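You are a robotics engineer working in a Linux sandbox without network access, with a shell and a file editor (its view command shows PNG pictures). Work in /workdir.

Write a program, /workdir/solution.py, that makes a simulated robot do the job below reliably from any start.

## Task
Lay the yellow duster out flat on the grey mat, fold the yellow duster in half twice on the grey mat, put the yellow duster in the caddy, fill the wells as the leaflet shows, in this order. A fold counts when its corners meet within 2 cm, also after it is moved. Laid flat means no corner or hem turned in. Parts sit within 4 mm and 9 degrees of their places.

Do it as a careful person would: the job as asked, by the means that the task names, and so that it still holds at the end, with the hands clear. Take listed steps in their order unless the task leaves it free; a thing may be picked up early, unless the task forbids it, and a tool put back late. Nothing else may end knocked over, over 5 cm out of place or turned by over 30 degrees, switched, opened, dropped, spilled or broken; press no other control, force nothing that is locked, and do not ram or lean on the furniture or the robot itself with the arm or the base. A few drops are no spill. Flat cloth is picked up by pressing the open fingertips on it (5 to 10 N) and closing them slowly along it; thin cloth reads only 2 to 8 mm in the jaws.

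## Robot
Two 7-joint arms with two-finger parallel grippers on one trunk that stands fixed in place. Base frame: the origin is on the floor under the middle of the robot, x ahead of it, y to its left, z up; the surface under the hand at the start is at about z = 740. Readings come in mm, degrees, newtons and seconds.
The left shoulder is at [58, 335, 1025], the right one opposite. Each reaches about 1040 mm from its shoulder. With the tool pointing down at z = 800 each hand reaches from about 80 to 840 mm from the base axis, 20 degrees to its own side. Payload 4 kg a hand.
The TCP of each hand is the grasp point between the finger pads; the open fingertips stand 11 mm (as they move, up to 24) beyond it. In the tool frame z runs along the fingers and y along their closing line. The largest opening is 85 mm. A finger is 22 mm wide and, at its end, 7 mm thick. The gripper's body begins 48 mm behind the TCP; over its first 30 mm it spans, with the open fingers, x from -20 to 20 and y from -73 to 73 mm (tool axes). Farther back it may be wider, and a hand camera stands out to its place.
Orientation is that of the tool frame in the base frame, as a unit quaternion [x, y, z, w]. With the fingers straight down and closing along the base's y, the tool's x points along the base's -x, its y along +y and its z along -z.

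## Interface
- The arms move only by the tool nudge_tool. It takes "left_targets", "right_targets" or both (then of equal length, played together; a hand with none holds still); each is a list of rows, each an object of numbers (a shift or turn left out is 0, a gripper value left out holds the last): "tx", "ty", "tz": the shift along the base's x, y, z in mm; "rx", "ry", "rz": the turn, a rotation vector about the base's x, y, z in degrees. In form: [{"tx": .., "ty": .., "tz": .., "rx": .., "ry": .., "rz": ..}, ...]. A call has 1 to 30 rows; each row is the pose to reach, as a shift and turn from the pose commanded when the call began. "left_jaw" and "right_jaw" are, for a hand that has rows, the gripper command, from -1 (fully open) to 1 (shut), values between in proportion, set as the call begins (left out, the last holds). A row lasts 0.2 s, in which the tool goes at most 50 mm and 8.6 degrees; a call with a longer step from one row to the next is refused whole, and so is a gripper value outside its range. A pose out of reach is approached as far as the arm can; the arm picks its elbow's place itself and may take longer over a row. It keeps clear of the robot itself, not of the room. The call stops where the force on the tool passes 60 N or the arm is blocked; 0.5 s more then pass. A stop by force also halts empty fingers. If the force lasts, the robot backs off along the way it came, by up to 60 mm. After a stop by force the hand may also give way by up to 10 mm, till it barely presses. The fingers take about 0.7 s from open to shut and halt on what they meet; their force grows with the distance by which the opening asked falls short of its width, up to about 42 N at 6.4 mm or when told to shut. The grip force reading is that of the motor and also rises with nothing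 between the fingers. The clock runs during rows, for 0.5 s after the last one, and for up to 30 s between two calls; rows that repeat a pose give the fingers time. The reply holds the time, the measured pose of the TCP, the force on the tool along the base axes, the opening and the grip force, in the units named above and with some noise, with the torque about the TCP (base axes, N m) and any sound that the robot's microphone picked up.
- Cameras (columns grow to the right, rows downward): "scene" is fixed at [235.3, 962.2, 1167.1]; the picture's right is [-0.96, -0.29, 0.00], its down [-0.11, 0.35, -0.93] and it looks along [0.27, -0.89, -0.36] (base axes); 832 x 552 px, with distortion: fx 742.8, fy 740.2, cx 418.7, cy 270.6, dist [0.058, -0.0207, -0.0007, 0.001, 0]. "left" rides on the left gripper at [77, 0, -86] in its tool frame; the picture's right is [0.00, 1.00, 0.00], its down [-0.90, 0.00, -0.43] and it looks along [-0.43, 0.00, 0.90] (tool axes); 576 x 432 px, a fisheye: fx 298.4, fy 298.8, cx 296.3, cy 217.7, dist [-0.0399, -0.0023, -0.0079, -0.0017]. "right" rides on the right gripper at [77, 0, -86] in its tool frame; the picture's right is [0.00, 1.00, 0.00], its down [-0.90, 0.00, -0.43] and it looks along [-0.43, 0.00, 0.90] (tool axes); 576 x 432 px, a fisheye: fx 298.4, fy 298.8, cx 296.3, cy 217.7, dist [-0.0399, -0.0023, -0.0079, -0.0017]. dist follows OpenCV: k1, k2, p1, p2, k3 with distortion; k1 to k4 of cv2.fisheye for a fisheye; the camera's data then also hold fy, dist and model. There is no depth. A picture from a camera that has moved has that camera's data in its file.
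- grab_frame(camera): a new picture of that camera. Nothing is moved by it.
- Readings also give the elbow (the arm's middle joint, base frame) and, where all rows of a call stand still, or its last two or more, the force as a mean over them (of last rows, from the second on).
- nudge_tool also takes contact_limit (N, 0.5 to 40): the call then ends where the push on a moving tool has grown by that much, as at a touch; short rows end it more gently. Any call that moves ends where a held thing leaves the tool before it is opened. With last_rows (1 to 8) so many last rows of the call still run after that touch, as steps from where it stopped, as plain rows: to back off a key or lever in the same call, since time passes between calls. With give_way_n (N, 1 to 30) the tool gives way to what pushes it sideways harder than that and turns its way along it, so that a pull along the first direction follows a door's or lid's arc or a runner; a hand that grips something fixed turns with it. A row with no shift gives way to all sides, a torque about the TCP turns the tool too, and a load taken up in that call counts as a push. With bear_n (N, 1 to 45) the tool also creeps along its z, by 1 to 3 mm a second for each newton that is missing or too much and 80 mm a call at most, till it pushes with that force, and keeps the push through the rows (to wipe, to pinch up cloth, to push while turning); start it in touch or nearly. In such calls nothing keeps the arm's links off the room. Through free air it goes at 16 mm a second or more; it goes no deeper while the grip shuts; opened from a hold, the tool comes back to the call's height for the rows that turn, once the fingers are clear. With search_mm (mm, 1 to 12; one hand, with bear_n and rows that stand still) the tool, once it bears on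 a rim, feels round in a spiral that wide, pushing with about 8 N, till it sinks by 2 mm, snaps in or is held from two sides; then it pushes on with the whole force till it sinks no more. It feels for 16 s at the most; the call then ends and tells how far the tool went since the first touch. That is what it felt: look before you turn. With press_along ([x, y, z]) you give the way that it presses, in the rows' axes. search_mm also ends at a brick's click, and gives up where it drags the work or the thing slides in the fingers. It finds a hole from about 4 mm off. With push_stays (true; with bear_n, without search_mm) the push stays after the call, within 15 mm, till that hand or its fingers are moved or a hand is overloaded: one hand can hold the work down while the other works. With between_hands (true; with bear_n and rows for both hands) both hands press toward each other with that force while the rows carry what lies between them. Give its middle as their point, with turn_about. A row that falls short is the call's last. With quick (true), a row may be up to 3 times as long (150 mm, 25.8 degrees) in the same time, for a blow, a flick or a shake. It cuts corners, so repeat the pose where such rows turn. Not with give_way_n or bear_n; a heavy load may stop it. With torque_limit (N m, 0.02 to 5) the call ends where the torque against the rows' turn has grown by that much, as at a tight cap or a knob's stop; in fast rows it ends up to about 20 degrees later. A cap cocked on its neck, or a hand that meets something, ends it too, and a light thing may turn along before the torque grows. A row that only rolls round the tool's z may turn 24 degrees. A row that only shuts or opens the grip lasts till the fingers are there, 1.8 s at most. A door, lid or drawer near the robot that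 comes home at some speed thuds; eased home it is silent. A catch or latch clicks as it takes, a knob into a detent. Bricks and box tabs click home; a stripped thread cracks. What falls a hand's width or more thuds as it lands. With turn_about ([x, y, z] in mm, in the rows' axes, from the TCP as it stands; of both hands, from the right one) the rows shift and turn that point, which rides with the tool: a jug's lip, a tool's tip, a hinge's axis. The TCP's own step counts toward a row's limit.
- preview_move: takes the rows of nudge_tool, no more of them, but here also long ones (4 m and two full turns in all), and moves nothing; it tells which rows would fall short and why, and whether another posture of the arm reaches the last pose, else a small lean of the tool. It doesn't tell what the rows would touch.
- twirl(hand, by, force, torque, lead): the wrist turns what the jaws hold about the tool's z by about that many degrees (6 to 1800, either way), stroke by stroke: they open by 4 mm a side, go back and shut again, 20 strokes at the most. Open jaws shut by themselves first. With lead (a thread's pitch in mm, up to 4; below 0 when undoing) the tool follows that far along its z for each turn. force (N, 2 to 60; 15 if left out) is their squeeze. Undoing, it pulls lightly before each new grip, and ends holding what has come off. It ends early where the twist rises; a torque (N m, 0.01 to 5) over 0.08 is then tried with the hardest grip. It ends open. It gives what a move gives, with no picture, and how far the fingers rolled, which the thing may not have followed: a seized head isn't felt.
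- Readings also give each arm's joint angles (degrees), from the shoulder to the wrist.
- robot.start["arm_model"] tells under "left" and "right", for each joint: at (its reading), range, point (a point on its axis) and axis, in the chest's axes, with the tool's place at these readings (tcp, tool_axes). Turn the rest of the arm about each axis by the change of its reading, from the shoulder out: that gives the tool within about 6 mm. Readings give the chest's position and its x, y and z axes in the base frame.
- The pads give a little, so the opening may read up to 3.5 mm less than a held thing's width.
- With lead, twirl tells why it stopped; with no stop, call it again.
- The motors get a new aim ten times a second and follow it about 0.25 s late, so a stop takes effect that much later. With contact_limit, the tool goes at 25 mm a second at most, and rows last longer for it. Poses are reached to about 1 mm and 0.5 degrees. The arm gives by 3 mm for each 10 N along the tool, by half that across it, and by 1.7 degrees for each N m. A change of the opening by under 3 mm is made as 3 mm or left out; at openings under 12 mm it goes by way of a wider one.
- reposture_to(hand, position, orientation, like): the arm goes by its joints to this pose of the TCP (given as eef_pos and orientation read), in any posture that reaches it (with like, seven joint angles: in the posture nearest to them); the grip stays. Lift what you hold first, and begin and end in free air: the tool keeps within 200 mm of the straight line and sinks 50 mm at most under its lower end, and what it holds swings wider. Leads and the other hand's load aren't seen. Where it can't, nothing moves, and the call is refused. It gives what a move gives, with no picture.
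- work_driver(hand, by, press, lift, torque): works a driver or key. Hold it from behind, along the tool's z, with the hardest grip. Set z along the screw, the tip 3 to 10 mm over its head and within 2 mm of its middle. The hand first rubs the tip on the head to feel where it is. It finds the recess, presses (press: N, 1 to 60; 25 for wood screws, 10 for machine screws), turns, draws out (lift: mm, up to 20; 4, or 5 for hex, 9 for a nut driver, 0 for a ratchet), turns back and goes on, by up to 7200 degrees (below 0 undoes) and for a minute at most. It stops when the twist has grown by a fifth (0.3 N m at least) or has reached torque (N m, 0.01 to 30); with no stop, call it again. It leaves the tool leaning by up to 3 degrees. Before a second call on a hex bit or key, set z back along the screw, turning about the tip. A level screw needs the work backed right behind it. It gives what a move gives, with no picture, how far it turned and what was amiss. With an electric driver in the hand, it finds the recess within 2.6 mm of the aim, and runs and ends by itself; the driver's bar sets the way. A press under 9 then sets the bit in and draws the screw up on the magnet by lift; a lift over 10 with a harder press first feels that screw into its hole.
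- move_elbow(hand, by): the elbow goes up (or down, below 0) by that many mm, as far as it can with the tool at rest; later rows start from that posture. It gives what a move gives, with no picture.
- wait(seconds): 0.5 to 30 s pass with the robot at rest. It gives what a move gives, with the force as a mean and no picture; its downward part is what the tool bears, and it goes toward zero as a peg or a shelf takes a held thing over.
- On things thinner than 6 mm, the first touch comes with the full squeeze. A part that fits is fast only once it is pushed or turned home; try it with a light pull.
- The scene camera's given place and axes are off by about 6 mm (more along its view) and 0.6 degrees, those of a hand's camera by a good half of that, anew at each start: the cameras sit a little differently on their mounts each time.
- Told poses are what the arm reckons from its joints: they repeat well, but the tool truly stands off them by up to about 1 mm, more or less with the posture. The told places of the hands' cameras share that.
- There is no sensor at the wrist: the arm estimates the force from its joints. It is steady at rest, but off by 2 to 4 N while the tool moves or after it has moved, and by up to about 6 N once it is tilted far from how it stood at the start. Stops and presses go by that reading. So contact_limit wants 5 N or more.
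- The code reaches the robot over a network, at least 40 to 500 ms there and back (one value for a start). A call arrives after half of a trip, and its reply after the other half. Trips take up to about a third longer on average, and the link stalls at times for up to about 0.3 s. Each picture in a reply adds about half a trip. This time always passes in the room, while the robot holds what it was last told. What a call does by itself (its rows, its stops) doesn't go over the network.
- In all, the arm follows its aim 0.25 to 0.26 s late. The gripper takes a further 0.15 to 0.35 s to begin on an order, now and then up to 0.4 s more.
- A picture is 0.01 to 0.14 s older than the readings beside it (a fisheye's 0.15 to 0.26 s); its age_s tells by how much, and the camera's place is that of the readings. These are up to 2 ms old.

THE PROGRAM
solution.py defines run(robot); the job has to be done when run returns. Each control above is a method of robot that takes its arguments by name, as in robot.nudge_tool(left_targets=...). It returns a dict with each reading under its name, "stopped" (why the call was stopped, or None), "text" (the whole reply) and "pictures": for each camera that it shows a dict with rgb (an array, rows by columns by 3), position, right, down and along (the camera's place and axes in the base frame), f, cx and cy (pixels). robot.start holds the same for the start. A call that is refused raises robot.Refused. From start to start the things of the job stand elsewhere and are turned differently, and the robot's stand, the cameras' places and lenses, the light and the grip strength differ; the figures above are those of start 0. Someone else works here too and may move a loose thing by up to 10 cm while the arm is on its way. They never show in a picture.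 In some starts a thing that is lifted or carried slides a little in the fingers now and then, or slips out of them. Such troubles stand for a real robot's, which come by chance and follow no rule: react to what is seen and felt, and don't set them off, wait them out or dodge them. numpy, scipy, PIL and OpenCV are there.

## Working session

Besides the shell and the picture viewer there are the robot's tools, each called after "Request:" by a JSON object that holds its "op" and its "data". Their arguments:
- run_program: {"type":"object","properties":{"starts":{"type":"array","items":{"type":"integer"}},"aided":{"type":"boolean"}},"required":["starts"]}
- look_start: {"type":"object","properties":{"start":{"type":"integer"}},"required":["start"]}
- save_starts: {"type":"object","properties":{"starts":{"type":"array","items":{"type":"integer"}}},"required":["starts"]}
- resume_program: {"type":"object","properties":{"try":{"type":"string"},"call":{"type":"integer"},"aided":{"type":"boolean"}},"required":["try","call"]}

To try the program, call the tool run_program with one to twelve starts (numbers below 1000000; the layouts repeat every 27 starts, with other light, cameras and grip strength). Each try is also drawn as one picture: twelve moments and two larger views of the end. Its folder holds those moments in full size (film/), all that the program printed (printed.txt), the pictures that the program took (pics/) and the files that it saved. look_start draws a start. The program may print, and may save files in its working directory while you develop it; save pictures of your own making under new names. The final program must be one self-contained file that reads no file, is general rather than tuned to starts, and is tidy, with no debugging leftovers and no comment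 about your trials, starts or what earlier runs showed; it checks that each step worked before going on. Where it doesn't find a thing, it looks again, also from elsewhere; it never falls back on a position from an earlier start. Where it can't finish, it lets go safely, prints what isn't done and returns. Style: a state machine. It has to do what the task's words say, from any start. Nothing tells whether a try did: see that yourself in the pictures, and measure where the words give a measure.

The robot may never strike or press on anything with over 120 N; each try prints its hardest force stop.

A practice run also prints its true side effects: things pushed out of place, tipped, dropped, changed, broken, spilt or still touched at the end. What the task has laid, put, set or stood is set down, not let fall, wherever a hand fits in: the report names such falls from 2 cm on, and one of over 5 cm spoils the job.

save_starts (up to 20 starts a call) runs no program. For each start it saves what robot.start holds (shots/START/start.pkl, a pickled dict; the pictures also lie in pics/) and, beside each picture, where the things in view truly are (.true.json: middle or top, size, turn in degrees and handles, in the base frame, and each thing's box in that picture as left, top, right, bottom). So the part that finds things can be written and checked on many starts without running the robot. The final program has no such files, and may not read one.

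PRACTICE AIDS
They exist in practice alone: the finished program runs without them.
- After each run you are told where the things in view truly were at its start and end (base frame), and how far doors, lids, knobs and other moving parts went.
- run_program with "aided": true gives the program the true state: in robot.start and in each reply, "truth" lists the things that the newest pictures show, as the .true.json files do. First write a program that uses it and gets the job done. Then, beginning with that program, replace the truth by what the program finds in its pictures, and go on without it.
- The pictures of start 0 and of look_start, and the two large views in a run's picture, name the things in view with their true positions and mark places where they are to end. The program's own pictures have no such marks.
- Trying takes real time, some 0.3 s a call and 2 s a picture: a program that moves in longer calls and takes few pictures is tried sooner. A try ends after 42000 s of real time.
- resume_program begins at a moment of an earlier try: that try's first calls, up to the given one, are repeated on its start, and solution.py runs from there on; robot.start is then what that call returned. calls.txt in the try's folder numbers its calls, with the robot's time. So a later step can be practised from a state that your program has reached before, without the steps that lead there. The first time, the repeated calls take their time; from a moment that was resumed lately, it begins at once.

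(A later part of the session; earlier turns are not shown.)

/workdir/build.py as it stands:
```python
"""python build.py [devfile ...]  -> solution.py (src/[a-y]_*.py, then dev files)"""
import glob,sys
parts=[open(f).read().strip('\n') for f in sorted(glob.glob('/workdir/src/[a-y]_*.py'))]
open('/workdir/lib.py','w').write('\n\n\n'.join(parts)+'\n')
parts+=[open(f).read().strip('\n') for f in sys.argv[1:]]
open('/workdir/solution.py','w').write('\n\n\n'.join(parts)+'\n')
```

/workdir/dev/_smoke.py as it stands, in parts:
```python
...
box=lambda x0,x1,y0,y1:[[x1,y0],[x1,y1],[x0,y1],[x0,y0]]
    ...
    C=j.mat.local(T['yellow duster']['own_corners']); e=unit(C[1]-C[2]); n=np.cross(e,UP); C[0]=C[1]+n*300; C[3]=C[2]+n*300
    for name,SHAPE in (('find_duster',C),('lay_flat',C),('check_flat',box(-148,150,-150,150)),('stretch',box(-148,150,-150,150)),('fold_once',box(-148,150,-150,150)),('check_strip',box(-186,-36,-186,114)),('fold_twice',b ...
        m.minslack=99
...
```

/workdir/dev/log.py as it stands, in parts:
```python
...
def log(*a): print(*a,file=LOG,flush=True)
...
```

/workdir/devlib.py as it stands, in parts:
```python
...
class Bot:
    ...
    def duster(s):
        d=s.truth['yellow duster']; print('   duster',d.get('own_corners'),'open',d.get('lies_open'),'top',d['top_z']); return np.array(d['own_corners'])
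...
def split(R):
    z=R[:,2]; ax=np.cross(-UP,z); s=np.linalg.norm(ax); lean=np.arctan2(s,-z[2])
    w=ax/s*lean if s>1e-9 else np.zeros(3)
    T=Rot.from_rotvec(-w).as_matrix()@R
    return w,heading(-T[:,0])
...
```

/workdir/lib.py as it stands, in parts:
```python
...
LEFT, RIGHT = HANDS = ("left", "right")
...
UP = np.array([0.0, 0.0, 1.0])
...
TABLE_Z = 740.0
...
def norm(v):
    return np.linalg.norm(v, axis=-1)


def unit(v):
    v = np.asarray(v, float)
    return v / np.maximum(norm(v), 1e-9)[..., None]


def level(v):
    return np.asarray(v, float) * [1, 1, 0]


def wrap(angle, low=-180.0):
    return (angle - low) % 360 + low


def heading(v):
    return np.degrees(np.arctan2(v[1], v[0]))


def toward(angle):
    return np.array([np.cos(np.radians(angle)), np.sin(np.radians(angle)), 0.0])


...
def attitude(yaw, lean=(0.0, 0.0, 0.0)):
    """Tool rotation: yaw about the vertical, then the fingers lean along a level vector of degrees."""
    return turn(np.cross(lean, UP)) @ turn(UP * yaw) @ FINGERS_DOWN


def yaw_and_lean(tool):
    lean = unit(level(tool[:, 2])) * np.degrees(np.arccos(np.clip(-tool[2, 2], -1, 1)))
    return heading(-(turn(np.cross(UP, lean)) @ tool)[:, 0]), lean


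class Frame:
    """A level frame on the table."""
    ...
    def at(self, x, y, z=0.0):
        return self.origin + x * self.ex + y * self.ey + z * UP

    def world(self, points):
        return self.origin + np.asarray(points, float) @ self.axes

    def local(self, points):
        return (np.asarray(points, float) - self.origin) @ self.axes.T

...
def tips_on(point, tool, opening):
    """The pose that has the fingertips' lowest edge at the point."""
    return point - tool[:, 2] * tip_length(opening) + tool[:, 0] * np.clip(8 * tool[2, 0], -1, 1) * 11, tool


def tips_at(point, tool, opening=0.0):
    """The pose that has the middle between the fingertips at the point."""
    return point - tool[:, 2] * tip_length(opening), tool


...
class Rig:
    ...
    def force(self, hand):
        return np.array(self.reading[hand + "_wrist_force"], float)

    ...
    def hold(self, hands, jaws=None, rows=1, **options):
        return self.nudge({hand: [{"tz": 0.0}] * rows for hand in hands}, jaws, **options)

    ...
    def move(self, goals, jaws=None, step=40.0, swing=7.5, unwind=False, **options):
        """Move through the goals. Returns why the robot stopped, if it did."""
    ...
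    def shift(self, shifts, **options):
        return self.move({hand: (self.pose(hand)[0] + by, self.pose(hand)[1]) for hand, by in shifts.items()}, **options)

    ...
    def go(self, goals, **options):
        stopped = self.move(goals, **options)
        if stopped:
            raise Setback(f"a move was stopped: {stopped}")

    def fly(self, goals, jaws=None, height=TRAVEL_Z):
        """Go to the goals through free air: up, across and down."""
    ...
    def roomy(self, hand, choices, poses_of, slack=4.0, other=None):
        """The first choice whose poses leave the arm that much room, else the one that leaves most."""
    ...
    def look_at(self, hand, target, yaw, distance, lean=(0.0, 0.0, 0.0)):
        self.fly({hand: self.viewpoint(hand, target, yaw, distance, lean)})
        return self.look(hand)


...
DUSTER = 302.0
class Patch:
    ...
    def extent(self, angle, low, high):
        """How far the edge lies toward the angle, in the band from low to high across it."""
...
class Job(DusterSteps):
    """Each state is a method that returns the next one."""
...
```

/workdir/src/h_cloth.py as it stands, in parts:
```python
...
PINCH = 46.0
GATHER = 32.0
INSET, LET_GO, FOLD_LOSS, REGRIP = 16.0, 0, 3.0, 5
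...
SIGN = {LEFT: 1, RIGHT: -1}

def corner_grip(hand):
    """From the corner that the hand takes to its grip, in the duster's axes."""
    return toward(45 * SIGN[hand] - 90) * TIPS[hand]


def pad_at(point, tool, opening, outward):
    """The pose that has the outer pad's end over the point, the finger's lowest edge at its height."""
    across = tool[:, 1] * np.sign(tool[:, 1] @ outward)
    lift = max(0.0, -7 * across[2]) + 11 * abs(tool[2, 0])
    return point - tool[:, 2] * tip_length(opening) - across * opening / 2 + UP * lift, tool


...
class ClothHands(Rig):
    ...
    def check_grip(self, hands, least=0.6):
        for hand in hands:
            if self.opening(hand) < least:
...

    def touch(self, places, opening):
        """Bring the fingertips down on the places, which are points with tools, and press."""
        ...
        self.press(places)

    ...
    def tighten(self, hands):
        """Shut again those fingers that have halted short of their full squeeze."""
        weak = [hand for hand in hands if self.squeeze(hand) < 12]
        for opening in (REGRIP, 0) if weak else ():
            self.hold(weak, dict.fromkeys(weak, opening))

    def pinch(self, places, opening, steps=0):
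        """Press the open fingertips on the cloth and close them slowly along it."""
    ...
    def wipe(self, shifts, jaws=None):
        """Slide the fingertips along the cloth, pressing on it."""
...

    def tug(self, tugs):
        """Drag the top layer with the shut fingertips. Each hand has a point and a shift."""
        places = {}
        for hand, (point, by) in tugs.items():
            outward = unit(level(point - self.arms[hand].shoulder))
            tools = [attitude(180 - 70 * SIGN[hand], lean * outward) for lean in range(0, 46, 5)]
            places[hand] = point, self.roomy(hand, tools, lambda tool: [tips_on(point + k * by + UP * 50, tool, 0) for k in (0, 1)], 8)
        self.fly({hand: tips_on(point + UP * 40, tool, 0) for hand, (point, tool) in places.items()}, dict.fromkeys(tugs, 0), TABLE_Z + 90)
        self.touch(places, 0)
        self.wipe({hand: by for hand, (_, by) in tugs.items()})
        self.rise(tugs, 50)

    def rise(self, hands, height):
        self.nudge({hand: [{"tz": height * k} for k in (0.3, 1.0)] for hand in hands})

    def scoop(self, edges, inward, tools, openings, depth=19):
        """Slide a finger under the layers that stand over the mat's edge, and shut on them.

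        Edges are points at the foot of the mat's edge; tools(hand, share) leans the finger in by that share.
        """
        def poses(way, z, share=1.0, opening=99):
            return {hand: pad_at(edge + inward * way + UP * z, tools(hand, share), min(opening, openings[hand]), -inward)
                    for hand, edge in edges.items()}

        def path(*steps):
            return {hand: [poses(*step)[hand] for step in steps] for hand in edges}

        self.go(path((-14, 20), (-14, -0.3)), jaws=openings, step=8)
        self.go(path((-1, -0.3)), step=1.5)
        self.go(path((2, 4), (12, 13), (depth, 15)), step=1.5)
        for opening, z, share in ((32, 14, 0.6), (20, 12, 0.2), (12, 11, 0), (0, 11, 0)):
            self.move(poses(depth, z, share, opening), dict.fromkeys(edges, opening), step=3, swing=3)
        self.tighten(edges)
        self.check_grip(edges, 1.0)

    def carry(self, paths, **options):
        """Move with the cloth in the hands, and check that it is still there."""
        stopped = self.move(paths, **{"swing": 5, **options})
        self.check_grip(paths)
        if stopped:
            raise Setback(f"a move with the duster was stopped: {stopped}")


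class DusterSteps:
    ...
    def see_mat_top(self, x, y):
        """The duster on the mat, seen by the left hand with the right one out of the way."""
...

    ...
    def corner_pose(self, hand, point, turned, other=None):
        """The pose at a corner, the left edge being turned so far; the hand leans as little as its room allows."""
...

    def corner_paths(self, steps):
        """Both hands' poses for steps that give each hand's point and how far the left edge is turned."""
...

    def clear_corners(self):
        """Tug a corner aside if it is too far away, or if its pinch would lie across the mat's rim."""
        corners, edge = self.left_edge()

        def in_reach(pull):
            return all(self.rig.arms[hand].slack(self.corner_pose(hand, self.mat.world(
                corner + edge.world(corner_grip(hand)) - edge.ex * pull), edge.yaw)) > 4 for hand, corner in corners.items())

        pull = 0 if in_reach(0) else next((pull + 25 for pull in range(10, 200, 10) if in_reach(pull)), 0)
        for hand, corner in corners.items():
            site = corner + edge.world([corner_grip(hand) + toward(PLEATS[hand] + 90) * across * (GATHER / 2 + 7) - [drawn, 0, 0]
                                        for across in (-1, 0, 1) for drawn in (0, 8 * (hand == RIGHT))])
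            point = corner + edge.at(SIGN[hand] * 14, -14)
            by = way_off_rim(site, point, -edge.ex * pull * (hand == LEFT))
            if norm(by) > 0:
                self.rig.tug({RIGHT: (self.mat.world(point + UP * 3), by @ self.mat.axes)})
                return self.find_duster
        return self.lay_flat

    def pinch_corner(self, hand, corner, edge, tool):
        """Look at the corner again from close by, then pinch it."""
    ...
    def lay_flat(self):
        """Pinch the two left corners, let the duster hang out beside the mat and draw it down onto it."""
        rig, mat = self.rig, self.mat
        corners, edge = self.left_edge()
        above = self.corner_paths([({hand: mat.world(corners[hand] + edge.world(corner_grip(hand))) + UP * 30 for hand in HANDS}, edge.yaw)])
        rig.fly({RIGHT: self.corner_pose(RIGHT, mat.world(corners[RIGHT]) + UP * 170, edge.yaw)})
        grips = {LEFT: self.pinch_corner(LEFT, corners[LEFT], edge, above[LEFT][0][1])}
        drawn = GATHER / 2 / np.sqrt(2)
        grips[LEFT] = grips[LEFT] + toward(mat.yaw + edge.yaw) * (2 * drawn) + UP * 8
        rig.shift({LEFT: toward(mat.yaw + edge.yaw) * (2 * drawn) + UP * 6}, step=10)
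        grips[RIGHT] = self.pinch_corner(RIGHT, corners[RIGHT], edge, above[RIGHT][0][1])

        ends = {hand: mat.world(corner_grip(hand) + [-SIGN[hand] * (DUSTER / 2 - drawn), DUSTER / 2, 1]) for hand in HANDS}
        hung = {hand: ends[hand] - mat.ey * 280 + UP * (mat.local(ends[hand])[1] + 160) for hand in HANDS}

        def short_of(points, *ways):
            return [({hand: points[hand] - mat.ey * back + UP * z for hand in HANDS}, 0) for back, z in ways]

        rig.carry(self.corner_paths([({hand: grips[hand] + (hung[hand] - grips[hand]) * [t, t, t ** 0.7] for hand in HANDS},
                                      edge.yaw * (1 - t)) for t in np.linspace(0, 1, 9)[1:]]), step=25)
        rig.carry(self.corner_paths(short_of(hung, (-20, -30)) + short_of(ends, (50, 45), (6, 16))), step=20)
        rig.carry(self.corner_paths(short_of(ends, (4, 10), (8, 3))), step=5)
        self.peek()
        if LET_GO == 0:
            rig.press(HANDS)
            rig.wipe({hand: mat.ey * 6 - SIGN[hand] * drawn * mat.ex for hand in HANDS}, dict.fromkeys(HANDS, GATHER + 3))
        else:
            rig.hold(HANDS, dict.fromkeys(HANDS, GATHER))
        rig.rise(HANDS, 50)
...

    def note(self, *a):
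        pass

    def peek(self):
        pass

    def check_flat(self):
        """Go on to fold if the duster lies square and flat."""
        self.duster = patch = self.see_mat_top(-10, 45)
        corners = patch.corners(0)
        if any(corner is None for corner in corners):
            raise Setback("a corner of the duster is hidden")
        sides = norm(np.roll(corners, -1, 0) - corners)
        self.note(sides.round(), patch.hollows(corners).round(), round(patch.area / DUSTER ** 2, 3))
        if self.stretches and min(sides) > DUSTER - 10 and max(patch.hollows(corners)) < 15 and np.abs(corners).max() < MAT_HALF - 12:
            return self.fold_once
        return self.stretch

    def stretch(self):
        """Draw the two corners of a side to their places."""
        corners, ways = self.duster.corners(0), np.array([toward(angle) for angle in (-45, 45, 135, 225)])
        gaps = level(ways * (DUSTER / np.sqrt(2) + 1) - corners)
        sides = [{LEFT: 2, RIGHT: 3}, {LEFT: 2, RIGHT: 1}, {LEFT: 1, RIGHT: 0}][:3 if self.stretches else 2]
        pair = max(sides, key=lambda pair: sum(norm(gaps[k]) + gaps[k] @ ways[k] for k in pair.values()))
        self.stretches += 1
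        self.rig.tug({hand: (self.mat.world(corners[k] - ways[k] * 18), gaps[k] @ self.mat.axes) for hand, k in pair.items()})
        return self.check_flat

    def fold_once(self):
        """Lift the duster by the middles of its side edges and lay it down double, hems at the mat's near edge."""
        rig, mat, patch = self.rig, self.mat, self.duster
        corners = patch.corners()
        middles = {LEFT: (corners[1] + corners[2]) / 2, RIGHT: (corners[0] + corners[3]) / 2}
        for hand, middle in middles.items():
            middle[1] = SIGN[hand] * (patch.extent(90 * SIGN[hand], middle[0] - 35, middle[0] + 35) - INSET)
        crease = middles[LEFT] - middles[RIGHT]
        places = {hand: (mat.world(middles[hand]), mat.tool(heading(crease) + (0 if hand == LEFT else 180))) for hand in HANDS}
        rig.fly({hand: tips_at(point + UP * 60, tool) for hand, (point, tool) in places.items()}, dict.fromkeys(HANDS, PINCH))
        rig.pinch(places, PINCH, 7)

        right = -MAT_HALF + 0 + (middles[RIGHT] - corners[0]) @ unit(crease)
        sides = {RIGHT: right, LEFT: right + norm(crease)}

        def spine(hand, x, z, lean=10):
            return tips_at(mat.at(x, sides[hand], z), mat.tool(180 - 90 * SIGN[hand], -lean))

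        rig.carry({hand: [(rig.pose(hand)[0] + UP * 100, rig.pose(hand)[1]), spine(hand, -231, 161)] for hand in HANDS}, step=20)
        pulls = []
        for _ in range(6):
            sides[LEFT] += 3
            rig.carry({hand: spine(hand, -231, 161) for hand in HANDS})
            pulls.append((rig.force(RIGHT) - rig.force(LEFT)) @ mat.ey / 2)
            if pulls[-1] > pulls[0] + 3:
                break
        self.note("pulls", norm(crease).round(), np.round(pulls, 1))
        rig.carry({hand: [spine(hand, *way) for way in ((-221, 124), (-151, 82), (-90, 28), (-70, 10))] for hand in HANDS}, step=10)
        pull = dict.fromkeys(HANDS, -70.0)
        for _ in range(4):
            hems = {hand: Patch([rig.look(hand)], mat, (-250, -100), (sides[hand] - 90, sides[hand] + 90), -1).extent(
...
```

View /workdir/v/a.png

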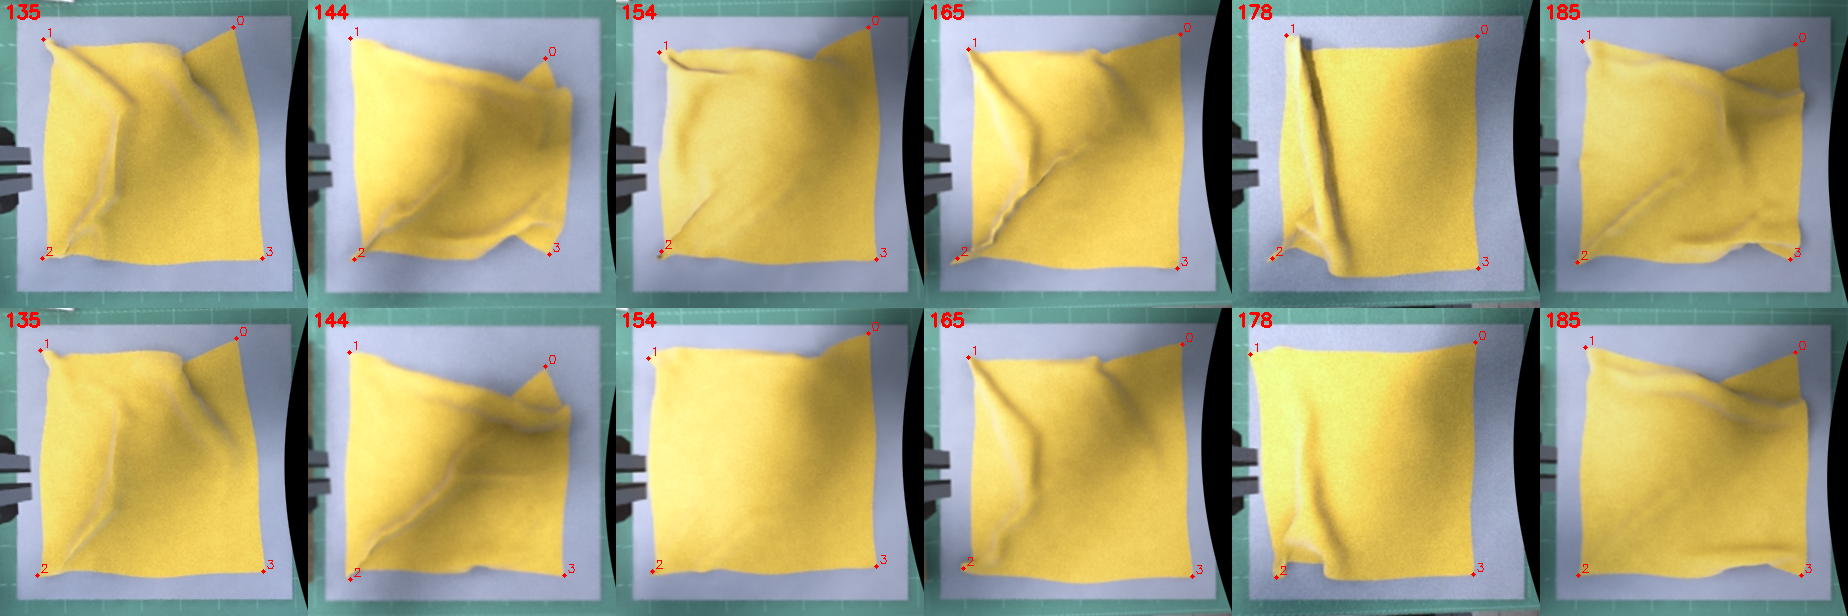

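```bash
cd /workdir; python - <<'E'
p='src/h_cloth.py'; s=open(p).read()
a=s.index('GATHER = 32.0'); b=s.index('PRESS = ')
s=s[:a]+'''GATHER = 38.0
LET_GO, HEM_LEAN, HEM_INSET = 0, 9, 3
GRIPS = {LEFT: np.array([23.0, -23, 0]), RIGHT: np.array([-20.0, -30, 0])}
PLEATS = {LEFT: -45, RIGHT: 0}
LEANS = {LEFT: (10, 50), RIGHT: (10, 44)}
CORNER_WAYS = np.array([toward(angle) for angle in (-45, 45, 135, 225)])
'''+s[b:]
a=s.index('def corner_grip'); b=s.index('def pad_at')
s=s[:a]+s[b:]
s=s.replace("corner_grip(hand)","GRIPS[hand]").replace("(0, 8 * (hand == RIGHT))","(0, 14 * (hand == RIGHT))").replace("(REGRIP, 0) if weak","(5, 0) if weak")
a=s.index('    def tug(self'); b=s.index('    def rise(')
s=s[:a]+'''    def tug(self, tugs):
        """Drag the top layer with the shut fingertips. Each hand has a point and a shift."""
        places, other = {}, None
        for hand, (point, by) in sorted(tugs.items(), reverse=True):
            outward = unit(level(point - self.arms[hand].shoulder))
            tools = [attitude(180 - 70 * SIGN[hand], lean * outward) for lean in range(0, 46, 5)]
            tool = self.roomy(hand, tools, lambda tool: [tips_on(point + k * by + UP * 50, tool, 0) for k in (0, 1)], 8, other)
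            places[hand], other = (point, tool), tips_on(point + by / 2 + UP * 25, tool, 0)
        self.fly({hand: tips_on(point + UP * 40, tool, 0) for hand, (point, tool) in places.items()}, dict.fromkeys(tugs, 0), TABLE_Z + 90)
        self.touch(places, 0)
        self.wipe({hand: by for hand, (_, by) in tugs.items()})
        self.rise(tugs, 50)

'''+s[b:]
a=s.index('    def scoop(self'); b=s.index('    def carry(')
s=s[:a]+'''    def scoop(self, hand, edge, inward, yaw):
        """Lift the cloth's edge with one finger, and shut on it."""
        def path(*steps):
            return {hand: [pad_at(edge + inward * way + UP * z, attitude(yaw, inward * lean), opening, -inward)
                           for way, z, lean, opening in steps]}

        self.fly({hand: path((-12, 40, 12, 48))[hand][0]}, {hand: 48})
        self.go(path((-12, 1, 12, 48)), step=8)
        self.go(path((2, 1, 12, 48), (8, 5, 12, 48), (20, 14, 12, 48), (26, 15, 12, 48)), step=2)
        for step in ((26, 14, 7, 34), (26, 12, 2, 22), (26, 11, 0, 14), (26, 11, 0, 0)):
            self.move(path(step), {hand: step[3]}, step=3, swing=3)
        self.tighten([hand])
        self.check_grip([hand], 1.0)

'''+s[b:]
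s=s.replace("rig.fly({RIGHT: self.corner_pose(RIGHT, mat.world(corners[RIGHT]) + UP * 170, edge.yaw)})","rig.fly({RIGHT: self.corner_pose(RIGHT, mat.world(corners[RIGHT] + [-30, -60, 100]), edge.yaw)}, height=TABLE_Z + 120)")
a=s.index('        drawn = GATHER / 2 / np.sqrt(2)'); b=s.index('        hung = {hand')
s=s[:a]+'''        grips[RIGHT] = self.pinch_corner(RIGHT, corners[RIGHT] - edge.ex * GATHER / 3, edge, above[RIGHT][0][1])

        outward = {LEFT: toward(mat.yaw + 135), RIGHT: mat.ey}
        ends = {hand: mat.world(GRIPS[hand] + [-SIGN[hand] * DUSTER / 2, DUSTER / 2, 1]) - outward[hand] * GATHER / 2 for hand in HANDS}
'''+s[b:]
a=s.index('        rig.carry(self.corner_paths(short_of(hung'); b=s.index('    def note(')
s=s[:a]+'''        rig.carry(self.corner_paths(short_of(hung, (-20, -30)) + short_of(ends, (50, 60), (-25, 30))), step=20)
        if LET_GO == 0:
            rig.carry(self.corner_paths(short_of(ends, (-46, 8))), step=8)
        else:
            rig.carry(self.corner_paths(short_of(ends, (-46, 32), (-42, 18), (-34, 4))), step=8)
        rig.hold(HANDS, dict.fromkeys(HANDS, GATHER))
        rig.rise(HANDS, 50)
        self.stretches = 0
        return self.check_flat

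'''+s[b:]
a=s.index('    def stretch(self)')
s=s[:a]+'''    def stretch(self):
        """Draw the two corners of a side to their places. The first pull, at the right side, unrolls the left hem."""
        corners = self.duster.corners(0)
        gaps = level(CORNER_WAYS * (DUSTER / np.sqrt(2) + 1) - corners)
        sides = [{LEFT: 3, RIGHT: 0}, {LEFT: 2, RIGHT: 1}, {LEFT: 2, RIGHT: 3}, {LEFT: 1, RIGHT: 0}]
        if self.stretches == 0:
            gaps[:, 1] -= 18
        pair = sides[self.stretches] if self.stretches < 2 else max(
            sides, key=lambda pair: sum(norm(gaps[k]) + gaps[k] @ CORNER_WAYS[k] for k in pair.values()))
        self.stretches += 1
        self.rig.tug({hand: (self.mat.world(corners[k] - CORNER_WAYS[k] * 18), gaps[k] @ self.mat.axes) for hand, k in pair.items()})
        return self.check_flat

    def double(self, grips, tools, way, hems):
        """Pinch both ends of a crease, let the halves hang from it, and lay them down along the way.

        Grips and way are in the mat's frame; the hems come to lie that far along the way.
        """
        rig, mat = self.rig, self.mat
        places = {hand: (mat.world(grips[hand]), tools[hand]) for hand in HANDS}
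        rig.fly({hand: tips_on(point + UP * 50, tool, PINCH) for hand, (point, tool) in places.items()}, dict.fromkeys(HANDS, PINCH))
        rig.pinch(places, PINCH, 7)
        self.peek()
        across = np.abs(np.cross(way, UP))
        sides = {hand: grips[hand] @ across for hand in HANDS}
        apart = np.sign(sides[LEFT] - sides[RIGHT])

        def pose(hand, along, z):
            point = mat.world(way * (hems + along) + across * sides[hand] + UP * z)
            yaw = mat.yaw + 90 * round((yaw_and_lean(tools[hand])[0] - mat.yaw) / 90)
            poses = [tips_at(point, attitude(yaw, -lean * way @ mat.axes)) for lean in (12, 18, 6, 24, 0, 30, -6, -12)]
            return rig.roomy(hand, poses, lambda pose: [pose])

        def path(*steps):
            return {hand: [pose(hand, *step) for step in steps] for hand in HANDS}

        rig.carry({hand: [(rig.pose(hand)[0] + UP * 70, rig.pose(hand)[1]), pose(hand, -20, 150)] for hand in HANDS}, step=20)
        pulls = []
        while len(pulls) < 6 and (len(pulls) < 2 or pulls[-1] < pulls[0] + 1.5) and max(pulls, default=0) < 3.5:
            sides = {hand: sides[hand] + 1.5 * apart * SIGN[hand] for hand in HANDS}
            rig.carry(path((-20, 150)))
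            pulls.append((rig.force(RIGHT) - rig.force(LEFT)) @ (across @ mat.axes) * apart / 2)
        self.note("pulls", np.round(pulls, 1))
        self.peek()
        rig.carry(path((0, 136), (22, 116), (64, 76), (110, 28), (126, 10)), step=10)
        self.peek()
        rig.move(path((134, 12)), dict.fromkeys(HANDS, 22), step=4)
        rig.go(path((162, 16), (166, 80)), step=10)

    def fold_once(self):
        """Fold by the middles of the side edges. The far half comes on top, the hems to the mat's middle."""
        patch = self.duster
        corners = patch.corners()
        middles = {LEFT: (corners[1] + corners[2]) / 2, RIGHT: (corners[0] + corners[3]) / 2}
        for hand, middle in middles.items():
            middle[1] = SIGN[hand] * (patch.extent(90 * SIGN[hand], middle[0] - 35, middle[0] + 35) - 14)
        crease = heading(middles[LEFT] - middles[RIGHT])
        self.double(middles, {LEFT: self.mat.tool(crease), RIGHT: self.mat.tool(crease + 180)}, np.array([-1.0, 0, 0]), 0)
        return self.check_strip

    def check_strip(self):
        self.duster = self.see_mat_top(-75, 20)
        return self.fold_twice

    def fold_twice(self):
        """Fold by the middles of the spine and the hems. There the lower hem stands out, and is pinched."""
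        patch = self.duster
        right, left = patch.corners(0)[:2]
        hem = Frame((left + right) / 2, heading(left - right) - 90)
        x, y, _ = hem.local(patch.edge).T
        x = x[np.abs(y) < 25]
        grips = {LEFT: hem.at(np.median(x[x < -75]) + 14, 0, 3), RIGHT: hem.at(np.median(x[x > -75]) - HEM_INSET, 0, 1)}
        tools = {LEFT: self.mat.tool(hem.yaw), RIGHT: self.mat.tool(hem.yaw + 180, -HEM_LEAN)}
        self.double(grips, tools, np.array([0, 1.0, 0]), np.clip(-self.mat.origin[1] - 90, -120, 0))
        return self.check_packet

    def check_packet(self):
        self.duster = self.see_mat_top(-75, 30)
        return self.stow

    def stow(self):
        """Take the packet by the middle of its fold and lay it into the caddy's bay."""
        rig, mat, bay, patch = self.rig, self.mat, self.bay, self.duster
        x = patch.centre[0]
        fold = mat.at(x, patch.extent(90, x - 15, x + 15))
        rig.scoop(LEFT, fold, -mat.ey, mat.yaw + 180)
        self.peek()
        rig.carry({LEFT: [tips_at(fold + mat.ey * y + UP * z, mat.tool(180)) for y, z in ((-45, 60), (-80, 125), (-80, 200))]}, step=12)

        def path(*steps):
            return {LEFT: [tips_at(bay.at(0, y - 74, z), bay.tool(180, 0, -lean)) for y, z, lean in steps]}

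        rig.carry(path((-5, 200, 0), (-5, 150, 0)), step=20)
        self.peek()
        rig.carry(path((10, 132, 5), (28, 114, 10), (68, 76, 12), (114, 28, 12), (130, 13, 10)), step=10)
        self.peek()
        rig.move(path((138, 15, 6)), {LEFT: 22}, step=4)
        rig.go(path((150, 26, 4), (152, 120, 0)), step=12)
        return self.check_stowed

    def check_stowed(self):
        self.rig.look_at(LEFT, self.bay.origin, 90, 300)
        return None
'''
s=s.replace("if self.stretches and min(sides)","if self.stretches > 1 and min(sides)")
open(p,'w').write(s)
E
cat > dev/var.py <<'E'
START=int(os.getcwd().split('start')[-1]) if 'start' in os.getcwd() else 0
LET_GO=START%2; HEM_LEAN,HEM_INSET=((9,3),(0,0))[START//2%2]
log('## var',LET_GO,HEM_LEAN,HEM_INSET)
_stow=Job.stow
def stow(self):
    t=TRUTH['caddy']; c=Frame([*t['centre'][:2],746],wrap(t['yaw']+45,0)%90-45); self.bay=Frame(c.at(-49,0),c.yaw); log('#> bay',self.mat.local(self.bay.origin).round(),round(c.yaw-self.mat.yaw))
    return _stow(self)
Job.stow=stow
_st=Job.stretch
def stretch(self):
    if self.stretches>4: return self.fold_once
    return _st(self)
Job.stretch=stretch
E
python build.py dev/log.py dev/var.py
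python - <<'E'
s=open('/workdir/dev/_smoke.py').read()
a=s.index("('check_strip',box"); b=s.index("('check_stowed'")
s=s[:a]+"('check_strip',box(-150,0,-150,150)),('fold_twice',box(-150,0,-150,150)),('check_packet',box(-150,0,-60,90)),('stow',box(-150,0,-60,90)),"+s[b:]
s=s.replace("('stretch',box(-148,150,-150,150)),","('stretch',box(-148,150,-100,170)),('stretch',box(-148,150,-168,130)),")
open('/workdir/dev/_smoke.py','w').write(s)
E
python -c "exec(open('dev/_smoke.py').read())" 2>&1 | tail -28 | cut -c1-120
```

```text
1 fold_once:3 fold_twice:-4
3 fold_twice:-4
5 check_flat:1 fold_twice:-3
7 fold_once:1 fold_twice:-3
8 check_flat:3
10 fold_once:1 fold_twice:-4
11 check_packet:2
12 fold_once:2 fold_twice:-3
13 check_flat:2 fold_twice:-3 check_packet:0
14 check_flat:1
15 fold_twice:-4
16 check_flat:-2 fold_twice:-5
17 lay_flat:2
18 fold_twice:-5
19 check_flat:1 fold_twice:-3
20 fold_twice:-5
21 check_flat:-1
22 check_flat:-3 fold_once:1
23 fold_twice:-4
24 check_flat:1 fold_twice:-3
25 fold_once:1 fold_twice:-3
26 fold_twice:-5
```

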